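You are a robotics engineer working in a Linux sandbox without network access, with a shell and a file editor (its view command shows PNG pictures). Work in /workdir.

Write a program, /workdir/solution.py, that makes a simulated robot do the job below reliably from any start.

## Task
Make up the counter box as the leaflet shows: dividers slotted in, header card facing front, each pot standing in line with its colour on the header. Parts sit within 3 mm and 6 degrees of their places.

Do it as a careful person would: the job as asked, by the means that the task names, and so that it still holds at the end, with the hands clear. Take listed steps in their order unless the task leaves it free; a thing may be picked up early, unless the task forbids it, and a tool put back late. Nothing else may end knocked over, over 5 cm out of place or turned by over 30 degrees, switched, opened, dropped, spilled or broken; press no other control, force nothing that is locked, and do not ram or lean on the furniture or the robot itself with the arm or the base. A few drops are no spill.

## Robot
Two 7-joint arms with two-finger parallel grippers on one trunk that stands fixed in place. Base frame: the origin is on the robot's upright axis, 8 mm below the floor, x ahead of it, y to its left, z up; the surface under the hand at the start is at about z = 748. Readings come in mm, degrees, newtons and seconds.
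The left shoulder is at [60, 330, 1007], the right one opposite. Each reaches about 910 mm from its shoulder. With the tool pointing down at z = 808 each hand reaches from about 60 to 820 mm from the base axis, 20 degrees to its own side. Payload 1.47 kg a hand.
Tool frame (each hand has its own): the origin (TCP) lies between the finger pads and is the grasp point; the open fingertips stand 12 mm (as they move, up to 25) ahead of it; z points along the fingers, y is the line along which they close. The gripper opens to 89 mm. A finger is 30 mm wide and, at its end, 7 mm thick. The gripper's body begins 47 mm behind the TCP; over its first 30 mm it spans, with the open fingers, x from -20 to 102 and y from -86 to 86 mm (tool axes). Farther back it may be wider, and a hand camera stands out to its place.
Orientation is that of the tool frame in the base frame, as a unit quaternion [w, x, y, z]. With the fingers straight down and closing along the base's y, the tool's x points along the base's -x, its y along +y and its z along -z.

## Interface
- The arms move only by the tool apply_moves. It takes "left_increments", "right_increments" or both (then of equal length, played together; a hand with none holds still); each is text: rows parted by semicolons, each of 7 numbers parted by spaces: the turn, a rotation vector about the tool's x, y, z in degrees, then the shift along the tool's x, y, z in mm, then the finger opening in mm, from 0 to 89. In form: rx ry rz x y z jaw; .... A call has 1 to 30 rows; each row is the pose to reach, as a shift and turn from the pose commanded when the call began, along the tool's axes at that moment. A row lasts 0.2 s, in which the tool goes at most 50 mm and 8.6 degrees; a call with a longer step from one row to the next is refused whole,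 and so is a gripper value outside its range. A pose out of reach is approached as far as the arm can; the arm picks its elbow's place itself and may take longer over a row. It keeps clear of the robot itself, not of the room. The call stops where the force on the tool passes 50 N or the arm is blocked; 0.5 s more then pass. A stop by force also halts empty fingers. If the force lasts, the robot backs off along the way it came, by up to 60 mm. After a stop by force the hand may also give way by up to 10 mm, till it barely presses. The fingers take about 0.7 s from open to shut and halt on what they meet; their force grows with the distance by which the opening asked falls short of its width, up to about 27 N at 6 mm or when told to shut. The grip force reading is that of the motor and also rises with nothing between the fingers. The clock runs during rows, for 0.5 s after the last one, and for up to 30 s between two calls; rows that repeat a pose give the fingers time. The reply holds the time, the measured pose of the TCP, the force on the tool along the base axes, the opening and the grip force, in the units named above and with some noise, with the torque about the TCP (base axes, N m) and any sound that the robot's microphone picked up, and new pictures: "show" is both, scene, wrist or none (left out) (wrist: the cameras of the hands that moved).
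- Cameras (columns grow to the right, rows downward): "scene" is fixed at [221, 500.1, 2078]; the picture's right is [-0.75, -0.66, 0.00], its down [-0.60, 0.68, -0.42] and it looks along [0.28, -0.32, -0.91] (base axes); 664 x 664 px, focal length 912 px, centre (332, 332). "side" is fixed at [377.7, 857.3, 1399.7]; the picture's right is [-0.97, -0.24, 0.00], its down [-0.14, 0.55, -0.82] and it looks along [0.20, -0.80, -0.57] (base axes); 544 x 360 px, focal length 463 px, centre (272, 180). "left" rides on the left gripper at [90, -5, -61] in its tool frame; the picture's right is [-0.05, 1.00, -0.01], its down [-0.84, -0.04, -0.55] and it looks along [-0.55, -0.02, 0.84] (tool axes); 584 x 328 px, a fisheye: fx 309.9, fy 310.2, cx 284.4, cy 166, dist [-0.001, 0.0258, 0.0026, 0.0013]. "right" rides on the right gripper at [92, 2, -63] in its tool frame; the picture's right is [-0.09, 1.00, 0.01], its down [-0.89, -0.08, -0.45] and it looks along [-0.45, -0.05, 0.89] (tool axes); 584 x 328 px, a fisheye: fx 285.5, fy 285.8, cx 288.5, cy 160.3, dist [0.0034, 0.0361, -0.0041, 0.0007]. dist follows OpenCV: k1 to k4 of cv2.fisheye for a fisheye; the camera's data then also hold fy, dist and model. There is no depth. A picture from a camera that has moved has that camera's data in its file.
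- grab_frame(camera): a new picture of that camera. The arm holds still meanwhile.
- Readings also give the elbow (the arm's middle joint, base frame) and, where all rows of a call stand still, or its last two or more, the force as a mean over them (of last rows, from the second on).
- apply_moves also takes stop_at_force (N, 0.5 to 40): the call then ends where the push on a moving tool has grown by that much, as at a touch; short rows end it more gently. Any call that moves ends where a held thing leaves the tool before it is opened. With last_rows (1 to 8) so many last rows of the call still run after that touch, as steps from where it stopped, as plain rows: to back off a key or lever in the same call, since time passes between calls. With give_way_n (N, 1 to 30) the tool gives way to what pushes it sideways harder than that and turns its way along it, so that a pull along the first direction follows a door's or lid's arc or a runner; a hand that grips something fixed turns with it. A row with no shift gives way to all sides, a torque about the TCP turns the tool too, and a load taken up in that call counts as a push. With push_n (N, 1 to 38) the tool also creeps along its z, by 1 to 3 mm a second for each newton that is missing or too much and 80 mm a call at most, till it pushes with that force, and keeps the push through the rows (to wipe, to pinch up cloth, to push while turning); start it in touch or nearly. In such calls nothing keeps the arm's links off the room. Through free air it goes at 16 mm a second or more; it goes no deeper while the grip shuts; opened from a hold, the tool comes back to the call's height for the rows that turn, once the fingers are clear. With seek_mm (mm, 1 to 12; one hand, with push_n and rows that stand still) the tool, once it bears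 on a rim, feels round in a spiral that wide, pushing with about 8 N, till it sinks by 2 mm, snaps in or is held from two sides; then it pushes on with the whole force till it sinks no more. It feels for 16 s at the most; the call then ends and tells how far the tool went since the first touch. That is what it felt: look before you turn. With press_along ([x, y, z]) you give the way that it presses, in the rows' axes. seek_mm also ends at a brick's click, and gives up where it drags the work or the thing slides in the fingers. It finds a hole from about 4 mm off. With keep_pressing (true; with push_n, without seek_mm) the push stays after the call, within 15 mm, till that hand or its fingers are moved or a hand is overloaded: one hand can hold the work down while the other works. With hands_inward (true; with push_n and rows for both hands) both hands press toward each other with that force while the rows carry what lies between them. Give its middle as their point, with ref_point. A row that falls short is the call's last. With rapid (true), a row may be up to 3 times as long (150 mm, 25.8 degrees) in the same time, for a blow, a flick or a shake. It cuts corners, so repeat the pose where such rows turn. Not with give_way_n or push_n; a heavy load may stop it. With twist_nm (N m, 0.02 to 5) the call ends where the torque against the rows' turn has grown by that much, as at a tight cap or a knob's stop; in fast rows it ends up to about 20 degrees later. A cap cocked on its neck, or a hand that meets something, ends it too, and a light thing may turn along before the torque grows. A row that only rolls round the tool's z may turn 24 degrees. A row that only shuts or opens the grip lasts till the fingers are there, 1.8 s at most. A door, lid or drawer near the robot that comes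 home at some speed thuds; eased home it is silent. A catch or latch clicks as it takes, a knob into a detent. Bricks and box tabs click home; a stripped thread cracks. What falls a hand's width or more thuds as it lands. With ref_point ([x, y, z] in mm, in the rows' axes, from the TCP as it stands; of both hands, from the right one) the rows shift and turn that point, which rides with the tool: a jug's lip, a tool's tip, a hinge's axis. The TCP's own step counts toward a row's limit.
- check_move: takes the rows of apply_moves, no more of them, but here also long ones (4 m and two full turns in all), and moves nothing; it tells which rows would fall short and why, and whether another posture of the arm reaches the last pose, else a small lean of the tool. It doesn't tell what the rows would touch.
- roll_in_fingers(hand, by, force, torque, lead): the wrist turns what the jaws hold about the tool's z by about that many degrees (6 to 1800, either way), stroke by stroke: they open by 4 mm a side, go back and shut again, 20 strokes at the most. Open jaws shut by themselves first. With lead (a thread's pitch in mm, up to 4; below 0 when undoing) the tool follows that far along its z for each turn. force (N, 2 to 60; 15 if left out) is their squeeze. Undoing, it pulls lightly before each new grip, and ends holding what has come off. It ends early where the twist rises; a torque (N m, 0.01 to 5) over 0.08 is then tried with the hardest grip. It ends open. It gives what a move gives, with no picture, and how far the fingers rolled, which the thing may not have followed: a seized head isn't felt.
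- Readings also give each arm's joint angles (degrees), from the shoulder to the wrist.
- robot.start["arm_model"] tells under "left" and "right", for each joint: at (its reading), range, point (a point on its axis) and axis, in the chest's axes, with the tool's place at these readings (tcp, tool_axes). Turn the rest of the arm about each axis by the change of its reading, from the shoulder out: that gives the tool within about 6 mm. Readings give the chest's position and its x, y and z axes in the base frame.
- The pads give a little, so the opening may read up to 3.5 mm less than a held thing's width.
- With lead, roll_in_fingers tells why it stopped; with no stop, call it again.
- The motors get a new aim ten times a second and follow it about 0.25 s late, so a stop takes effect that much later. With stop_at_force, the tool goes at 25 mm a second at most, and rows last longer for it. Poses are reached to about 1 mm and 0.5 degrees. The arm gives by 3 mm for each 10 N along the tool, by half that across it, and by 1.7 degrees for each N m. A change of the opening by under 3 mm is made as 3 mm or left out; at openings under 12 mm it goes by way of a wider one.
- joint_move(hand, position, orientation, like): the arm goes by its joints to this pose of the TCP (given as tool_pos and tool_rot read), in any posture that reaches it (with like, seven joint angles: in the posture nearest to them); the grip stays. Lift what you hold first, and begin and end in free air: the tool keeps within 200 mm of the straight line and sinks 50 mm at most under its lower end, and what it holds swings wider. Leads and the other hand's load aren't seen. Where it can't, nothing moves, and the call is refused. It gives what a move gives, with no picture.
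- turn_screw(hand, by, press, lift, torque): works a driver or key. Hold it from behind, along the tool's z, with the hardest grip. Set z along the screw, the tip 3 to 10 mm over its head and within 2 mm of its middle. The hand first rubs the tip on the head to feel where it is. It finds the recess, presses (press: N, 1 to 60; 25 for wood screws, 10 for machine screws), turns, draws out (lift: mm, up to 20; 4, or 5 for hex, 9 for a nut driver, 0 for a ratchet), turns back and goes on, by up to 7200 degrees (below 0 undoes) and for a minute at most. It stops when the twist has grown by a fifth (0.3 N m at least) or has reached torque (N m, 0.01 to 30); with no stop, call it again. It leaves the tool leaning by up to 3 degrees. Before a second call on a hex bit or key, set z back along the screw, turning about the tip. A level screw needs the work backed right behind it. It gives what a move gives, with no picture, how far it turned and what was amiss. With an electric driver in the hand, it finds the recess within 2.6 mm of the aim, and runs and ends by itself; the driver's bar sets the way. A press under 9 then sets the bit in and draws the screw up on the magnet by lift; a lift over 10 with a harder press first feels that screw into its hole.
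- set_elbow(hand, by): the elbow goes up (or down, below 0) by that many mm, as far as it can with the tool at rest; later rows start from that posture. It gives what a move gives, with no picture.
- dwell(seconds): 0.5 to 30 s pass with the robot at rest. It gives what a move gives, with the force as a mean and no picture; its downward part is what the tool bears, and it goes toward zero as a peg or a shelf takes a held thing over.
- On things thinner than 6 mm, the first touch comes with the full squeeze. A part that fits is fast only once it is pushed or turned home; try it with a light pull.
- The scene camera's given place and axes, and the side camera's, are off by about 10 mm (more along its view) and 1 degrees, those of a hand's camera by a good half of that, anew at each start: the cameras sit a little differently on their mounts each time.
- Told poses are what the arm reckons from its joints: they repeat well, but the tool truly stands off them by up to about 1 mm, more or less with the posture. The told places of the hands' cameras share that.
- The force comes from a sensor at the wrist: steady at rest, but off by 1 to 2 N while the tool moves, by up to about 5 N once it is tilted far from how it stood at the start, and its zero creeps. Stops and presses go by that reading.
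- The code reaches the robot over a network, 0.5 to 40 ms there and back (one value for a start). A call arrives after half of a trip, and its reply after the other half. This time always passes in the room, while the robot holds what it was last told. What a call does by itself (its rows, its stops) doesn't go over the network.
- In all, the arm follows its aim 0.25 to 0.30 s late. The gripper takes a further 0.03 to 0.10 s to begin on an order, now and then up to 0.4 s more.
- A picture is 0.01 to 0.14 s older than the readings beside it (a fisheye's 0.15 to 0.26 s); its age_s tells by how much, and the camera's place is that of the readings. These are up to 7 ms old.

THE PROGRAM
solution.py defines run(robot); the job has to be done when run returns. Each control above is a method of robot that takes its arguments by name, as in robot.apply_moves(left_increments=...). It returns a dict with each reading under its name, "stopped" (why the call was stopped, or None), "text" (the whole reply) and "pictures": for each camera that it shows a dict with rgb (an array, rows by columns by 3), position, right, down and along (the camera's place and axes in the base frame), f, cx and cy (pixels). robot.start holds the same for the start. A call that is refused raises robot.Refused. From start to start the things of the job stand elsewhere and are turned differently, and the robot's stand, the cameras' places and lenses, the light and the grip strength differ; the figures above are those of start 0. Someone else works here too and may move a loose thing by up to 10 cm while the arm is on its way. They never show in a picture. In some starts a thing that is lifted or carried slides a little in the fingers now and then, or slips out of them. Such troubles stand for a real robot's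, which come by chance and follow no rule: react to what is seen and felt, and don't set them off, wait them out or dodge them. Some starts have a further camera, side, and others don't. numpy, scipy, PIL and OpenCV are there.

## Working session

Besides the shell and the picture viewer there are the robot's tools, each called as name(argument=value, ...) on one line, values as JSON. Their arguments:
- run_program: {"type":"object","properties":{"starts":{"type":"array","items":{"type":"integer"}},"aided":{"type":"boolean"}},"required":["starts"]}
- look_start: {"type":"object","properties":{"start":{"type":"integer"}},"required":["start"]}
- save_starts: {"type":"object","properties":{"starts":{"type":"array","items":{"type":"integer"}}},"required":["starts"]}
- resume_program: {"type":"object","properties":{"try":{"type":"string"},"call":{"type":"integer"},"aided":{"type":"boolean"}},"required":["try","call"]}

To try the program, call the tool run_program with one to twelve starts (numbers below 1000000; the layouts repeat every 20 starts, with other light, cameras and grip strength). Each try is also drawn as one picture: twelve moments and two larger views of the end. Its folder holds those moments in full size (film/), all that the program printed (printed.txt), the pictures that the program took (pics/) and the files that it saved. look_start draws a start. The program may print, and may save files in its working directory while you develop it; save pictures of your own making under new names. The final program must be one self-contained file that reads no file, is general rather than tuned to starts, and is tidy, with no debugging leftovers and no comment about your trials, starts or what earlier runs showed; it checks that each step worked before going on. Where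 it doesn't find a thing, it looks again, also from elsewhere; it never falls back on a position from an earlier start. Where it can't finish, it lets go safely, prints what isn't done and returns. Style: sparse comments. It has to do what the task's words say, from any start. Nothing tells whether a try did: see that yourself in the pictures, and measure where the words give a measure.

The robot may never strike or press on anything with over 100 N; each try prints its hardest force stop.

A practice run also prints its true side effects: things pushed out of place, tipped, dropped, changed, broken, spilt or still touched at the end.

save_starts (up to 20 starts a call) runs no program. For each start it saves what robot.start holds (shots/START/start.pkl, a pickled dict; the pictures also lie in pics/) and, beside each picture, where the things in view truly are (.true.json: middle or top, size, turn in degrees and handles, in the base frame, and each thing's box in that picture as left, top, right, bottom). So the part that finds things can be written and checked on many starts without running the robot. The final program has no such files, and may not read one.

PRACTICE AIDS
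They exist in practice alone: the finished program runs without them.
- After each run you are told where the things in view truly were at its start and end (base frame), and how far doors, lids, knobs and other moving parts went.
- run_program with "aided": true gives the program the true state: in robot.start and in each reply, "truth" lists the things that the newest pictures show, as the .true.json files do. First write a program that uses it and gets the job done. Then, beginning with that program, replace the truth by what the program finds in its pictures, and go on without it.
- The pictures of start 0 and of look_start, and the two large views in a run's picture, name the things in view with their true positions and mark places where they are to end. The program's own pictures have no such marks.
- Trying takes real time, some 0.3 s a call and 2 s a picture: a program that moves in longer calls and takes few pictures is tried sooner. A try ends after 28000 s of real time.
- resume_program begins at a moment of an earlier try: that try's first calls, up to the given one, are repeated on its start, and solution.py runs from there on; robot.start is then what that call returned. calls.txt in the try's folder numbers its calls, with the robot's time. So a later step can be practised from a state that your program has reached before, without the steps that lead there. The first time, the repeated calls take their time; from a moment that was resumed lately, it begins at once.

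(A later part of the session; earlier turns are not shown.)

```bash
cd /workdir && cat src/p4_match.py
```

```text
# ---------------------------------------------------------------- matching

def ramp(x, zero, one):
    return np.clip((x - zero) / (one - zero), 0, 1)


def hue_off(view, hue):
    return np.abs(wrap(view.hue - hue))


def brown(view):
    return ramp(hue_off(view, 32), 16, 10) * ramp(view.sat, 0.18, 0.36) * ramp(view.sat, 0.84, 0.74)


def warmth(view):
    return (view.colour[..., 0] - view.colour[..., 2]) * ramp(view.sat, 0.8, 0.7)


def dark(view):
    return ramp(view.value, 75, 50) * ramp(view.sat, 0.45, 0.3)


def pale(view):
    return ramp(view.sat, 0.3, 0.18)


def whiteness(view):
    return 100 * np.log(view.colour.min(-1) + 12)


def whiter_than_table(view):
    white = view.feature(whiteness)
    return ramp(white - np.median(white[view.sat < 0.2]), 0, 40)


def tone(view, width):
    return np.log(view.blurred(width) + 12)


def golden(view):
    return view.sat + wrap(view.hue - HUES["gold"]) / 70


def board_shade(views, box):
    """How golden the empty box looks to a camera; gold paint has to look more so."""
    points = box(lattice((-50, 50), (-128, 128), (0, 0), step=6))
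    return np.median([view.sample(golden(view), view.project(points)) for view in views])


def painted(view, colour):
    if colour == "gold":
        return ramp(hue_off(view, 43), 16, 9) * ramp(golden(view) - view.arm.board, 0.04, 0.15) * ramp(view.sat, 0.28, 0.38)
    return ramp(hue_off(view, HUES[colour]), 24, 17) * ramp(view.sat, 0.28, 0.38)


def vivid(view):
    return np.max([painted(view, colour) for colour in HUES], axis=0)


def tint(view, colour):
    """How far each pixel leans towards the colour."""
    pure = np.cos(np.radians(HUES[colour] - np.array([0, 120, 240])))
    return 210 * np.log(view.blurred(0.7) / view.white + 100) @ pure


BROWN, DARK, VIVID = (brown,), (dark,), (vivid,)


def top_scores(views, layers, yaws, level, area, cell=3.0):
    """Slides layers of (feature, height, points, weight) over the table; gives places and scores by yaw."""
    r = int(np.ceil(max(np.linalg.norm(points, axis=1).max() for _, _, points, _ in layers) / cell)) + 2
    xs, ys = (lo + cell * np.arange(-r, int((hi - lo) / cell) + r + 1) for lo, hi in area)
    grid = np.stack(np.meshgrid(xs, ys, indexing="ij"), -1)
    maps = {}
    for feature, z, _, _ in layers:
        if (feature, z) not in maps:
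            total, seen = np.zeros((2, *grid.shape[:2]), np.float32)
            points = np.dstack([grid, np.full(grid.shape[:2], level + z)])
            for view in views:
                uv = view.project(points)
                weight = view.clear(uv) * view.focal[0] ** 2 / np.sum((points - view.camera.p) ** 2, -1)
                total += view.sample(view.feature(*feature), uv) * weight
                seen += weight
            maps[feature, z] = total / np.maximum(seen, 1e-3)
    scores = []
    for yaw in yaws:
        kernels = {key: np.zeros((2 * r + 1, 2 * r + 1), np.float32) for key in maps}
        for feature, z, points, weight in layers:
            at = np.rint(points @ turn(yaw * EZ)[:2, :2].T / cell).astype(int) + r
            np.add.at(kernels[feature, z], tuple(at.T), weight / len(points))
        scores.append(sum(cv2.matchTemplate(maps[key], kernels[key], cv2.TM_CCORR) for key in maps))
    return grid[r:-r, r:-r], np.array(scores)


def top_search(views, layers, yaws, level, area):
    places, scores = top_scores(views, layers, yaws, level, area)
    k, i, j = np.unravel_index(scores.argmax(), scores.shape)
    return flat_pose(*places[i, j], level, yaws[k]), scores[k, i, j]


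def patch(x, y, hole=(0, 0)):
    points = lattice((-x, x), (-y, y), step=2.5)
    return points[(np.abs(points) >= hole).any(1)]


def around(point, reach):
    return [(v - reach, v + reach) for v in point[:2]]


def edge_normals(view, points, directions, camera=None):
    uv = view.project(points, camera)
    along = unit(view.project(points + 0.5 * directions, camera) - uv)
    return uv, along[..., ::-1] * [-1, 1]


def edge_strength(view, points, directions, width, feature=None):
    """The change of colour across edges or, given a feature, its rise towards their right side."""
    uv, normal = edge_normals(view, points, directions)
    image = view.blurred(width, feature)
    step = view.sample(image, uv + width * normal) - view.sample(image, uv - width * normal)
    step = step if feature else np.linalg.norm(step, axis=-1)
    return step / (np.abs(step) + 30)


def hidden_from(eye, points, things):
    behind = np.zeros(len(points), bool)
    for thing in things:
        back = thing.pose.inv()
        behind |= blocked(back(eye), back(points), thing.blocks)
    return behind


def hidden(view, points, things):
    return hidden_from(view.camera.p, points, things)


def depth_map(view, things):
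    """How far each pixel sees before it meets one of the things; zero where the picture is masked."""
    depth = 1e4 * np.pad(view.free[1:-1, 1:-1], 1)
    rays = view.rays(np.indices(depth.shape)[::-1].transpose(1, 2, 0)).astype(np.float32)
    for thing in things:
        eye = thing.pose.inv()(view.camera.p)
        for b in thing.blocks:
            uv = view.project(thing.pose(lattice(*b.T, step=40)))
            (u0, v0), (u1, v1) = np.clip([uv.min(0) - 2, uv.max(0) + 3], 0, view.size).astype(int)
            t0, t1 = (b - eye)[:, None, None] / (rays[v0:v1, u0:u1] @ thing.pose.R + 1e-9)
            enters, leaves = np.minimum(t0, t1).max(-1), np.maximum(t0, t1).min(-1)
            part = depth[v0:v1, u0:u1]
            np.copyto(part, enters, where=(0 < enters) & (enters < np.minimum(leaves, part)))
    return depth


def climb(score, seeds, spans, pivot, rounds=12):
    """Lets many poses climb `score` in ever finer steps and weeds them out; gives the best and its score."""
    chance = np.random.default_rng(0)
    p, R = np.array([seed.p for seed in seeds]), np.array([seed.R for seed in seeds])
    for k in range(rounds):
        count = max(16, 160 // len(p))
        steps = chance.normal(size=(len(p), count, 6)) * spans * 0.06 ** (k / rounds)
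        steps[:, 0] = 0
        tried_R = R[:, None] @ turn(steps[..., 3:].reshape(-1, 3)).reshape(-1, count, 3, 3)
        tried_p = p[:, None] + (steps[..., :3] + pivot) @ R.transpose(0, 2, 1) - tried_R @ pivot
        scores = score(tried_p.reshape(-1, 3), tried_R.reshape(-1, 3, 3)).reshape(-1, count)
        kept = np.argsort(-scores.max(1))[:max(1, round(0.62 * len(p)))]
        best = kept, scores.argmax(1)[kept]
        p, R = tried_p[best], tried_R[best]
    return Pose(p[0], R[0]), scores.max()


def carried(p, R, points):
    return p[:, None] + points @ R.transpose(0, 2, 1)


def visible_edges(view, pose, edges, blocks, others=()):
    points = pose(edges[:, :3])
    return edges[view.clear(view.project(points)) & ~hidden(view, points, [Thing("", pose, blocks), *others])]


def edge_search(views, pose, edges, blocks, spans, others=(), feature=None, finest=0.12):
    """Searches the pose that lays the model's edges on the pictures' edges.

    spans: half ranges of shift and turn, in the model's axes. Gives the pose and its mean score.
    """
    spans = np.array(spans, float)
    lever = np.array([np.linalg.norm(np.cross(edges[:, :3], axis), axis=1).max() for axis in np.eye(3)])
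    per_mm = np.r_[np.ones(3), np.degrees(1 / np.maximum(lever, 1))]
    free = np.count_nonzero(spans)
    step = max(1.0, (np.prod(2 * (spans / per_mm)[spans > 0]) / 5000) ** (1 / free))
    score = 0.0
    while step > finest:
        axes = [np.arange(-np.ceil(s / (step * k)), np.ceil(s / (step * k)) + 0.5) * step * k
                for s, k in zip(spans, per_mm)]
        tries = np.stack(np.meshgrid(*axes, indexing="ij"), -1).reshape(-1, 6)
        p, R = pose(tries[:, :3]), pose.R @ turn(tries[:, 3:])
        total, count = np.zeros(len(tries)), 0
        for view in views:
            seen = visible_edges(view, pose, edges, blocks, others)
            if len(seen):
                pixel = np.linalg.norm(pose.p - view.camera.p) / view.focal[0]
                width = max(1.0, round(1.4 * step / pixel) / 2)
                points, directions = carried(p, R, seen[:, :3]), carried(0 * p, R, seen[:, 3:])
                total += edge_strength(view, points, directions, width, feature).sum(1)
                count += len(seen)
        total /= max(count, 1)
        best = total.argmax()
        pose, score = Pose(p[best], R[best]), total[best]
        spans, step = np.where(spans > 0, 1.99 * step * per_mm, 0), step / 2
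    return pose, score


def trace(view, image, points, directions, brighter, reach, camera=None):
    """Finds, across each edge, the steepest rise of `image` towards the brighter side (else the right)."""
    uv, normal = edge_normals(view, points, directions, camera)
    if brighter is not None:
        normal *= np.sign(np.sum((view.project(points + 0.5 * brighter, camera) - uv) * normal, -1))[:, None]
    s = np.arange(-reach - 1, reach + 1.01, 0.25)
    values = view.sample(image, uv[:, None] + s[:, None] * normal[:, None], cv2.INTER_CUBIC)
    rise = values[:, 4:] - values[:, :-4]
    k = np.clip(rise.argmax(1), 1, rise.shape[1] - 2)
    before, peak, after = (rise[np.arange(len(k)), k + d] for d in (-1, 0, 1))
    at = s[k + 2] + 0.25 * np.clip(0.5 * (before - after) / np.minimum(before - 2 * peak + after, -1e-6), -1, 1)
    found = uv + at[:, None] * normal
    return found, normal, (peak > 6) & (peak >= before) & (peak >= after) & view.clear(found)


# ---------------------------------------------------------------- the box

def liner_edges():
    """Rows of point, direction, brighter side and facing for the top of the liner."""
    rows = []
    for s in (-1, 1):
        for out, along, runs, gaps in (
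                (s * EX, EY, [k * PITCH + d for k in range(-2, 3) for d in np.linspace(-16, 16, 5)], LONG.notches),
                (s * EY, EX, [d for d in np.linspace(-45, 45, 14) if abs(d) > 8], (0.0,))):
            inner, outer = out * np.r_[LINER_IN, 0], out * np.r_[LINER_OUT, 0]
            for d in runs:
                rows.append([outer + d * along, along, -out, 0 * EZ])
                rows.append([inner + d * along, along, out, -out])
            for d, e in itertools.product(gaps, (-1, 1)):
                rows.append([(inner + outer) / 2 + (d + 4.8 * e) * along, out, e * along, 0 * EZ])
    return np.array(rows)


LINER = liner_edges()
OUTLINE = np.abs(LINER[:, 0, :2] / LINER_OUT).max(1) > 0.999
BOX_LAYERS = [(BROWN, 0, patch(53, 132, (30, 110)), 0.7), (BROWN, 0, patch(30, 110), 0.3),
              (BROWN, 0, patch(69, 148, (58, 137)), -1.0)]
ROUGH_BOX = [(BROWN, 0, patch(50, 128), 1.0), (BROWN, 0, patch(80, 159, (63, 142)), -0.5),
             (DARK, -10, patch(75, 154, (55, 134)), 0.5)]


@dataclass
class Lock:
    """The liner as traced in one picture, and the box's pose as that camera alone has it."""
    view: View
    box: Pose
    points: np.ndarray
    found: np.ndarray
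    normals: np.ndarray

    def misfit(self, box, camera):
        return np.sum((self.view.project(box(self.points), camera) - self.found) * self.normals, -1)


def lock_box(view, guess, reaches=(4, 2, 1.5), others=()):
    camera, box, lock = view.camera, guess, None
    for reach in reaches:
        points, directions, brighter, facing = (LINER[:, k] @ box.R.T for k in range(4))
        points = points + box.p
        image = view.feature(warmth) if reach > 4 else view.blurred(0.7)[..., 0].copy()
        found, normals, ok = trace(view, image, points, directions, brighter, reach, camera)
        ok &= OUTLINE if reach > 4 else ~facing.any(1) | (np.sum(unit(camera.p - points) * facing, 1) > 0.15)
        ok &= ~hidden(view, points, others)
        if ok.sum() < 25:
            return None
        lock = Lock(view, box, LINER[ok, 0], found[ok], normals[ok])
        start = guess.inv() @ box
        fit = least_squares(lambda x: np.r_[lock.misfit(guess.nudged(x[:3], x[3:]), camera), x[:3] / 40, x[3:] / 2],
                            np.r_[start.p, rotvec(start.R)], loss="soft_l1" if reach > 4 else "cauchy",
                            f_scale=0.5, max_nfev=30)
        box = lock.box = guess.nudged(fit.x[:3], fit.x[3:])
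    good = np.abs(lock.misfit(box, camera)) < 0.8
    lengthwise = np.abs(LINER[ok, 2, 1]) > 0.5
    if good.mean() < 0.7 or min((good & lengthwise).sum(), (good & ~lengthwise).sum()) < 8 or box.tilt > 2.5:
        return None
    return Lock(view, box, lock.points[good], lock.found[good], lock.normals[good])


def calibrate(locks):
    """The level box and the camera mount that fit one hand's pictures best."""
    def misfit(x):
        box, mount, slips = flat_pose(*x[:4]), x[4:10], x[10:].reshape(-1, 6)
        parts = [lock.misfit(box, lock.view.told.nudged(mount[:3] + slip[:3], mount[3:] + slip[3:]))
                 for lock, slip in zip(locks, slips)]
        return np.r_[np.concatenate(parts), mount[:3] / 5, mount[3:] / 0.6, (slips / np.repeat([0.4, 0.1], 3)).ravel()]

    first = locks[0].box
    x = least_squares(misfit, np.r_[first.p, first.yaw, locks[0].view.arm.mount, np.zeros(6 * len(locks))]).x
    return flat_pose(*x[:4]), x[4:10]
```

```bash
cd /workdir && cat src/p5_find.py
```

```text
# ---------------------------------------------------------------- cards

def strips(x, y):
    """Points of the strips x[0] <= |x| <= x[1], y[0] <= |y| <= y[1]."""
    return np.vstack([lattice(x, y, step=2.5) * signs for signs in itertools.product((-1, 1), repeat=2)])


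def rack_layers(kind, slots):
    """What a rack with cards in these slots looks like, by height over the cards' lower edge."""
    x, y = kind.rack
    end = kind.length / 2
    cards = np.vstack([patch(end - 3, 0) + [0, slot] for slot in slots])
    beyond = np.vstack([strips((end + 6, end + 16), (0, 0)) + [0, slot] for slot in slots])
    if kind is HEADER:
        patches = np.vstack([patch(21, 0) + [k * PITCH, 0] for k in range(-2, 3)])
        return [(VIVID, 60, patches, 0.3), (VIVID, 83, patches, 0.3), (DARK, 22, cards, 0.2), (DARK, 48, cards, 0.2),
                (DARK, 35, beyond, -0.2), (VIVID, 48, cards, -0.2), (VIVID, 95, cards, -0.2)]
    return [(BROWN, 12, patch(x - 2, y - 2), 0.4), (BROWN, 20, cards, 0.3), (BROWN, 34, cards, 0.3),
            (BROWN, 20, beyond, -0.3), (BROWN, 12, strips((0, x), (y + 12, y + 22)), -0.3),
            (BROWN, 12, strips((x + 14, x + 26), (y, y + 12)), -0.2)]


def card_edges(kind, step=6.0):
    edges = [block_edges(kind.block, step)]
    for x, side, face in itertools.product(kind.notches, (-1.8, 1.8), (-1.5, 1.5)):
        edges.append(segment(*((x + side, face, z) for z in kind.notched), step))
    for x in (-kind.length / 2, kind.length / 2):
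        edges += [segment((x, -0.8, kind.height), (x, 0.8, kind.height), 0.5)]
    if kind is HEADER:
        for k in range(-2, 3):
            x = (k * PITCH - PATCH_WIDTH / 2, k * PITCH + PATCH_WIDTH / 2)
            edges += [segment((u, 1.5, PATCH_LOW + 4), (u, 1.5, PATCH_HIGH - 4), step) for u in x]
            edges += [segment((x[0] + 4, 1.5, z), (x[1] - 4, 1.5, z), 2 * step) for z in (PATCH_LOW, PATCH_HIGH)]
    return np.vstack(edges)


def rack_model(kind, slots):
    edges = [block_edges(b, 12) for b in ([rack_block(kind)] if slots else rack_bars(kind))]
    edges += [card_edges(kind, 12) + slot * np.eye(6)[1] for slot in slots]
    return np.vstack(edges), [rack_block(kind)] + [kind.block + slot * EY for slot in slots]


def find_rack(views, kind, slots, yaws, table, area, others):
    """The pose of a rack with its cards, or None."""
    pose, likeness = top_search([view.without(others) for view in views], rack_layers(kind, slots),
                                yaws, table + RACK_FLOOR, area)
    if likeness < 0.45:
        return None
    edges, blocks = rack_model(kind, slots)
    views = sorted(views, key=lambda view: -len(visible_edges(view, pose, edges, blocks, others))
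                   / np.linalg.norm(view.camera.p - pose.p))[:3]
    pose, sharpness = edge_search(views, pose, edges, blocks, (10, 8, 0, 0, 0, 5), others)
    print('      rack',kind.name,round(likeness,2),round(sharpness,2))  #DEV
    return pose if sharpness > 0.3 else None


def read_header(views, pose, others):
    """The colours of the header's patches, from left to right as the robot sees them."""
    votes = np.zeros((5, len(HUES)))
    for view, k in itertools.product(views, range(5)):
        points = pose(lattice((-20, 20), (1.5, 1.5), (PATCH_LOW + 3, PATCH_HIGH - 3), step=5) + (2 - k) * PITCH * EX)
        uv = view.project(points)
        uv = uv[view.clear(uv) & ~hidden(view, points, others)]
        if len(uv) and pose.inv()(view.camera.p)[1] > 60:
            votes[k] += [view.sample(view.feature(painted, colour), uv).sum() for colour in HUES]
    return [list(HUES)[k] for k in linear_sum_assignment(-votes)[1]]


def face_rows(kind):
    """Rows of point, direction, length and paint along the borders on a card; their inside lies along y x direction."""
    def frame(x, z, step, paint):
        ring = [(x[0], 0, z[0]), (x[0], 0, z[1]), (x[1], 0, z[1]), (x[1], 0, z[0])]
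        return [(a, b, step / (1 + (a[0] == b[0])), paint) for a, b in zip(ring, ring[1:] + ring[:1])]

    sides = frame((-kind.length / 2, kind.length / 2), (0, kind.height), kind.length / 14, 0)
    for x in kind.notches:
        sides += frame((x + 1.8, x - 1.8), kind.notched, 12, 0)[::2]
    for x in PITCH * np.arange(-2, 3) if kind is HEADER else ():
        sides += frame((x - PATCH_WIDTH / 2, x + PATCH_WIDTH / 2), (PATCH_LOW, PATCH_HIGH), 30, 1)
    return np.array([(*row, np.linalg.norm(np.subtract(a, b)) / len(segment(a, b, step)), paint)
                     for a, b, step, paint in sides for row in segment(a, b, step)])


LIKE_CARD = 0.07


class CardMatch:
    """Scores poses of a card by how well the face that each camera sees stands out as an even patch of board."""

    def __init__(self, views, kind, others):
        self.views, self.kind, self.others, self.rows = views, kind, others, face_rows(kind)
        self.maps = [np.dstack([view.feature(brown), view.feature(dark), view.feature(vivid), depth_map(view, others)])
                     for view in views]
        self.fresh = [unexplained(view, others, maps[..., 3].copy()) for view, maps in zip(views, self.maps)]

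    def sums(self, p, R, width):
        """The evidence for each pose, and the length of outline that shows."""
        along, length, on_patch = carried(0 * p, R, self.rows[:, 3:6]), self.rows[:, 6], self.rows[:, 7] > 0
        inward = np.cross(R[:, None, :, 1], along)
        agreed, shown = np.zeros((2, len(p)))
        for view, maps, fresh in zip(self.views, self.maps, self.fresh):
            facing = np.sum(unit(view.camera.p - p - R @ self.kind.middle) * R[..., 1], -1)[:, None]
            printed = (facing > 0) & (self.kind is HEADER)
            points = carried(p + 1.5 * np.sign(facing) * R[..., 1], R, self.rows[:, :3])
            uv, deep = view.project(points), view.project(points + 9 * inward)
            normal = unit(view.project(points + along) - uv)[..., ::-1] * [-width, width]
            normal *= np.sign(np.sum(normal * (deep - uv), -1, keepdims=True))
            tones = [view.sample(view.feature(tone, width), at) for at in (uv - normal, uv + normal, (uv + deep) / 2, deep)]
            edge, *within = (1 - 1 / (1 + 5 * np.linalg.norm(a - b, axis=-1)) for a, b in zip(tones, tones[1:]))
            seen = (view.sample(maps, uv + 1.5 * normal) + view.sample(maps, deep)) / 2
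            coloured = np.where(on_patch, seen[..., 2], np.where(printed, seen[..., 1:3].max(-1), seen[..., 0]))
            evidence = coloured * (edge * view.sample(fresh, uv) + 0.2 - 0.7 * np.maximum(*within)) - 0.25
            in_sight = np.linalg.norm(view.camera.p - points, axis=-1) < view.sample(maps, uv)[..., 3] + 1
            weight = length * in_sight * (printed | ~on_patch) * ramp(np.abs(facing), 0.15, 0.45)
            agreed += np.sum(weight * evidence, 1)
            shown += weight.sum(1)
        outline, sunk = carried(p, R, self.rows[~on_patch, :3]), 0.0
        for thing in self.others:
            if thing.name in ("table", "box", "rack", "backdrop"):
                local = thing.pose.inv()(outline)
                sunk += sum(ramp(np.minimum(local - b[0], b[1] - local).min(-1), 1.5, 4) for b in thing.blocks)
        return agreed - 0.5 * len(self.views) * np.sum(sunk * length[~on_patch], -1), shown

    def best(self, seeds, spans, pivot, width):
        """The best pose near the seeds, and its mean evidence."""
        spans = np.array(spans, float)
        pose, _ = climb(lambda p, R: self.sums(p, R, width)[0], seeds, spans, pivot)
        pose, score = climb(lambda p, R: self.sums(p, R, 1.0)[0], [pose] * 3, spans / 3, pivot)
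        whole = 2 * (self.kind.length + self.kind.height) * len(self.views)
        shown = self.sums(pose.p[None], pose.R[None], 1.0)[1][0]
        return self.polish(pose, spans > 0), 2 * score / (shown + whole)

    def polish(self, pose, free):
        kind, edges = self.kind, card_edges(self.kind, self.kind.length / 28)
        seen = [(view, visible_edges(view, pose, edges, [kind.block], self.others)) for view in self.views]

        def sharpness(p, R):
            return sum((edge_strength(view, carried(p, R, rows[:, :3]), carried(0 * p, R, rows[:, 3:]), 1.0).sum(1)
                        for view, rows in seen if len(rows)), np.zeros(len(p)))

        return climb(sharpness, [pose], free * np.array([0.7, 0.7, 0.7, 1.5, 80 / kind.length, 80 / kind.length]), kind.middle)[0]

    def in_fingers(self, guess, pinch, scale, spans=(3, 0, 2, 0, 1.5, 0)):
        """The pose of a card that may have slid in its own plane, and its mean evidence."""
        seeds = [guess.nudged(pinch + (x, 0, z), angle * EY).nudged(-pinch) for x, z, angle in itertools.product(
            *(lattice((-span * scale, span * scale), step=step)[:, 0] for span, step in ((7, 7), (8, 4), (9, 3))))]
        p, R = np.array([seed.p for seed in seeds]), np.array([seed.R for seed in seeds])
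        pose, likeness = self.best([seeds[k] for k in np.argsort(-self.sums(p, R, 2.5)[0])[:80]], spans, pinch, 1.5)
        d=guess.inv()@pose; print('      measure',scale,round(likeness,2),d(pinch)-pinch,rotvec(d.R))  #DEV
        return pose, likeness

    def strokes(self, view, maps, fresh, near):
        """The longest straight borders of board in a picture that no known thing accounts for, as pairs of pixels."""
        detector = cv2.createLineSegmentDetector()
        found = [detector.detect(np.uint8(np.clip(100 * view.feature(tone, 1.0)[..., k] - 300, 0, 255)))[0] for k in (0, 2)]
        ends = np.vstack([np.zeros((1, 2, 2))] + [lines.reshape(-1, 2, 2) for lines in found if lines is not None])
        run = ends[:, 1:] - ends[:, :1]
        uv, normal = ends[:, :1] + np.linspace(0.1, 0.9, 9)[:, None] * run, unit(run)[..., ::-1] * [-3, 3]
        board = np.maximum(*(view.sample(maps, uv + s * normal)[..., :1 + (self.kind is HEADER)].max(-1) for s in (-1, 1)))
        miss = np.linalg.norm(np.cross(view.rays(uv), near - view.camera.p), axis=-1)
        worth = np.mean(board * view.sample(fresh, uv) * view.clear(uv) * (miss < self.kind.length / 2 + 130), 1)
        order = np.argsort(-worth ** 2 * np.linalg.norm(run[:, 0], axis=1))[:20]
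        return ends[order[worth[order] > 0.15]]

    def lines(self, near, table):
        """Strokes lifted to the heights at which the other pictures show them too, the best first."""
        heights, steps, lines = table + lattice((0, 132), (0, 132), step=3), np.linspace(0.05, 0.95, 7)[:, None], []
        for view, maps, fresh in zip(self.views, self.maps, self.fresh):
            for stroke in self.strokes(view, maps, fresh, near):
                a, b = (view.on_level(stroke[k], heights[:, k:k + 1]) for k in (0, 1))
                length = np.linalg.norm(b - a, axis=1)
                fits = (18 < length) & (length < self.kind.length + 6) & (np.abs(b - a)[:, 2] < 0.8 * length)
                if fits.any():
                    a, b, length = a[fits, None], b[fits, None], length[fits]
                    points = a + steps * (b - a)
                    support = sum((edge_strength(other, points, unit(b - a), 1.5)
                                   * other.sample(marks * other.free, other.project(points))).mean(1)
                                  for other, marks in zip(self.views, self.fresh) if other is not view)
                    k = support.argmax()
                    lines.append((support[k] * length[k] ** 0.3, a[k, 0], b[k, 0]))
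        kept = []
        for _, a, b in sorted(lines, key=lambda line: -line[0]):
            new = all(np.linalg.norm(np.cross([a - c, b - c], unit(d - c)), axis=1).max() > 4 for c, d in kept)
            if new and clearance([(a + b) / 2], self.others) > -3:
                kept.append((a, b))
        return kept[:36]

    def right_way_round(self, pose, before):
        """Notches and print tell how the card lies; where they do not, it has turned as little as may be."""
        middle = self.kind.middle
        ways = [pose.nudged(middle, 180 * axis).nudged(-middle) for axis in (0 * EX, EX, EY, EZ)]
        agreed, _ = self.sums(np.array([way.p for way in ways]), np.array([way.R for way in ways]), 1.0)
        print('      ways',agreed.round(1))  #DEV
        return ways[np.argmax(agreed - [(way.gap(before)[1] - 90 * way.R[:, 0] @ before.R[:, 0]) / 200 for way in ways])]

    def hinged(self, edge, shifts, count):
        """The best poses that have a long edge on the x axis of `edge`, shifted by one of `shifts`."""
        turns = edge.R @ turn(np.arange(0, 360, 10)[:, None] * EX)
        p, R = np.repeat(edge(shifts), len(turns), axis=0), np.tile(turns, (len(shifts), 1, 1))
        if self.kind is HEADER:
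            p = np.r_[p, p, p + HEADER.height * R[..., 2], p + HEADER.height * R[..., 2]]
            R = np.concatenate([R @ turn(180 * axis) for axis in (0 * EZ, EZ, EX, EY)])
        return [Pose(p[k], R[k]) for k in np.argsort(-self.sums(p, R, 2.5)[0])[:count]]

    def search(self, before, table):
        """Looks for a card that has fallen from the pose `before`; None if it does not show."""
        kind, fits = self.kind, []
        below = [flat_pose(*before.p[:2], table + z, before.yaw) for z in (1, RACK_FLOOR, RACK_HEIGHT, RIM)]
        seeds = [pose for edge in below for pose in self.hinged(edge, np.arange(-24, 25, 4)[:, None] * EY, 4)]
        lines = self.lines(before(kind.middle), table)
        for first in range(0, len(lines) + 1, 9):
            for a, b in lines[first:first + 9]:
                x, y = unit(b - a), unit(np.cross(EZ, b - a))
                spare = max(0.0, kind.length - np.linalg.norm(b - a)) / 2
                seeds += self.hinged(Pose((a + b) / 2, np.column_stack([x, y, np.cross(x, y)])),
                                     lattice((-spare, spare), step=6 + kind.length / 25) * EX, 3)
            if seeds:
                fits.append(self.best(seeds, (5, 2, 2, 5, 300 / kind.length, 300 / kind.length), kind.middle, 2.0))
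                print('      card',kind.name,fits[-1][0](kind.middle).round(),round(fits[-1][0].tilt),round(fits[-1][1],2))  #DEV
            seeds = []
            if fits[-1][1] > 0.16:
                break
        pose, likeness = max(fits, key=lambda fit: fit[1])
        return self.right_way_round(pose, before) if likeness > LIKE_CARD else None


def unexplained(view, things, depth):
    """Nearly zero along the edges that these things show in the picture, one elsewhere."""
    marks = np.ones_like(depth)
    for thing in things:
        if thing.blocks is not POT and thing.name not in ("table", "hand", "backdrop"):
            blocks = thing.blocks + LINER_SEAMS * (thing.blocks is BOX)
            points = thing.pose(np.vstack([block_edges(b, 1.0) for b in blocks])[:, :3])
            uv = view.project(points)
            shows = view.inside(uv) & (np.linalg.norm(points - view.camera.p, axis=1) < view.sample(depth, uv) + 4)
            marks[tuple(np.rint(uv[shows]).astype(int).T[::-1])] = 0.2
    return cv2.erode(marks, np.ones((5, 5)))


# ---------------------------------------------------------------- pots

def circle(count):
    angles = np.linspace(0, 2 * np.pi, count, endpoint=False)
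    return np.column_stack([np.cos(angles), np.sin(angles), np.zeros(count)])


def pot_edges(view, pose):
    """The borders of lid and stripe that face the camera, each running with the colour on its right."""
    eye, out = pose.inv()(view.camera.p), circle(40)
    rows = []
    for radius, z, side, least in ((18.45, 57.2, -1, 0), (18.45, 46.3, 1, 0), (17.8, 36.5, -1, 0.3), (17.8, 30.7, 1, 0.3)):
        points = radius * out + z * EZ
        keep = np.sum(unit(eye - points) * out, 1) > least
        if not rows and eye[2] > z:
            keep, side = ~keep, 1
        rows.append(np.hstack([points, side * np.cross(out, EZ)])[keep])
    return np.vstack(rows)


def fit_pot(view, guess, colour, spans, others=()):
    """Lays lid and stripe on the picture, shifted by up to `spans`; None if no pot is there."""
    feature = (tint, colour)
    start, _ = edge_search([view], guess, pot_edges(view, guess), [], (*spans, 0, 0, 0), others, feature, 0.6)
    rows = visible_edges(view, start, pot_edges(view, start), [], others)
    if len(rows) < 12:
        return None
    found, normals, ok = trace(view, view.feature(*feature), start(rows[:, :3]), rows[:, 3:] @ start.R.T, None, 3)

    def misfit(shift):
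        return np.sum((view.project(guess(rows[ok, :3] + shift)) - found[ok]) * normals[ok], 1)

    shift = least_squares(lambda x: np.r_[misfit(x), x / np.maximum(spans, 0.01)], guess.inv()(start.p), loss="cauchy").x
    lid = guess(np.vstack([r * circle(12) for r in (7, 15)]) + shift + POT_HEIGHT * EZ)
    uv = view.project(lid)
    uv = uv[view.clear(uv) & ~hidden(view, lid, others)]
    filled = len(uv) > 6 and np.mean((view.sample(hue_off(view, HUES[colour]), uv) < 20)
                                     & (view.sample(view.sat, uv) > 0.2)) > 0.6
    return guess.nudged(shift) if filled and (np.abs(misfit(shift)) < 2).sum() > max(9, len(rows) / 2) else None


def pot_skin():
    """Rows of point, outward normal times area, and whether the pot is painted there."""
    rows = []
    for z, count, height, paint in ((55, 14, 5.5, 1), (49, 13, 5.5, 1), (41.5, 12, 9, 0), (33.6, 17, 6, 1),
                                    (22, 8, 7, 0), (6, 9, 7, 0)):
        rows += [(*(18.2 * out + z * EZ), *(out * height * 114 / count), paint) for out in circle(count)]
    for z, radius, count, area in ((57.5, 5, 4, 45), (57.5, 11, 9, 40), (57.5, 16, 14, 36), (0, 12, 8, -70)):
        rows += [(*(radius * out + z * EZ), *(area * EZ), z > 0) for out in circle(count)]
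    return np.array(rows)


POT_SKIN = pot_skin()
ALL_WAYS = [turn(137.5 * k * EZ) @ turn(np.degrees(np.arccos(c)) * EY) for k, c in enumerate(np.linspace(1, -1, 90))]


def discs(views, feature, heights, surround, least, table, area):
    """Where the views agree on a pot-sized blob of this feature, the likeliest first."""
    disc = np.vstack([r * circle(3 * r)[:, :2] for r in (4, 9, 13, 16)])
    ring = np.vstack([r * circle(2 * r)[:, :2] for r in (23, 26)])
    peaks = []
    for z in heights:
        places, (scores,) = top_scores(views, [(feature, z, disc, 1.0), (feature, z, ring, surround)], [0], table, area)
        while scores.max() > least:
            place = places[np.unravel_index(scores.argmax(), scores.shape)]
            peaks.append((scores.max(), *place, table + z))
            scores[np.linalg.norm(places - place, axis=-1) < 34] = 0
    return [np.array([x, y, z]) for _, x, y, z in sorted(peaks, reverse=True) if np.hypot(x - 60, abs(y) - 330) < 880][:14]


def lid_places(views, colour, table, area):
    yield from discs(views, (painted, colour), [POT_HEIGHT + 3], -0.7, 0.4, table, area)
    yield from discs(views, (painted, colour), [25, 45, 75, 95, 120], -0.7, 0.12, table, area)


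def match_pot(views, colour, standing, seeds, others):
    """The pose in which a pot explains the pictures best, and how well; `standing` wins a close call."""
    stacks = []
    for view in views:
        depth = depth_map(view, others)
        paint = np.maximum(view.feature(painted, colour), view.feature(brown) * (depth > 2000) * (colour == "gold"))
        stacks.append(np.dstack([2 * paint - 1, view.feature(pale) - 1, depth]))
    is_painted = POT_SKIN[:, 6] > 0

    def sums(p, R):
        points, normals = carried(p, R, POT_SKIN[:, :3]), carried(0 * p, R, POT_SKIN[:, 3:6])
        agreed, shown = np.zeros((2, len(p)))
        for view, stack in zip(views, stacks):
            seen, sight = view.sample(stack, view.project(points)), view.camera.p - points
            far = np.linalg.norm(sight, axis=-1)
            area = np.maximum(np.sum(normals * sight, -1), 0) / far * (far < seen[..., 2] + 3)
            agreed += np.sum(area * np.where(is_painted, seen[..., 0], seen[..., 1]), 1)
            shown += area @ is_painted
        return agreed, shown

    fits = []
    for starts, spans, liking in (([standing] if standing else [], (4, 4, 0, 0, 0, 0), 1.2), (seeds, (6, 6, 6, 12, 12, 0), 1)):
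        if starts:
            pose, score = climb(lambda p, R: sums(p, R)[0], starts, spans, 48 * EZ)
            fits.append((score * liking, score / (sums(pose.p[None], pose.R[None])[1][0] + 150), pose))
            if fits[-1][1] > 0.75:
                break
    _, likeness, pose = max(fits, key=lambda fit: fit[0])
    print('      match',colour,len(views),[(round(f[0]),round(float(f[1]),2)) for f in fits],pose(29*EZ).round(),round(np.degrees(np.arccos(pose.R[2,2])))) if len(fits)>1 or likeness<.75 else None  #DEV
    return pose, likeness


def best_views(views, point, others, count=4):
    seeing = [view for view in views
              if view.clear(view.project(point + 12 * circle(4))).all() and not hidden(view, point[None], others)[0]]
    return sorted(seeing, key=lambda view: np.linalg.norm(view.camera.p - point))[:count]


def ground(box, point):
    """The point on the table, or on the floor of the box, below `point`."""
    inside = np.all(np.abs(box.inv()(point)[:2]) < LINER_IN)
    return np.r_[point[:2], box.p[2] - (DEPTH if inside else RIM)]


def find_pots(views, colour, box, area, others):
    """The two pots of one colour, standing or not, as far as they are seen."""
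    found, spent = {}, []
    masked = [view.without([thing for thing in others if thing.kind is HEADER]) for view in views]
    for lid in lid_places(masked, colour, box.p[2] - RIM, area):
        near, known = best_views(views, lid, others), [*others, *found]
        if near and clearance(lid[None], known + spent) > 3:
            seeds = [Pose(lid - R @ (48 * EZ), R) for R in ALL_WAYS] if len(near) > 1 else []
            pose, likeness = match_pot(near, colour, Pose(ground(box, lid)), seeds, known)
            if likeness > 0.5 and clearance(pose([15 * EZ, 43 * EZ]), known) > 6:
                found[Thing(f"{colour} pot", pose, POT, colour)] = likeness
            else:
                spent.append(Thing("no pot", Pose(lid), [block(*[(-20, 20)] * 3)]))
        if sum(likeness > 0.72 for likeness in found.values()) == 2:
            break
    return sorted(found, key=found.get)[-2:]


def fit_upturned(views, top, box, others):
    """The pose of a pot that stands on its lid with its pale bottom near `top`; None if there is none."""
    pose = Pose(ground(box, top) + POT_HEIGHT * EZ, turn(180 * EX))
    near, out = best_views(views, pose.p, others), circle(30)
    if len(near) < 2 or clearance(pose([20 * EZ]), others) < 10:
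        return None
    pose, sharpness = edge_search(near, pose, np.hstack([17.6 * out, np.cross(EZ, out)]), [], (9, 9, 0, 0, 0, 0),
                                  others, (whiteness,), 0.6)
    print('      upturned',pose.p.round(),round(sharpness,2))  #DEV
    return pose if sharpness > 0.25 else None
```

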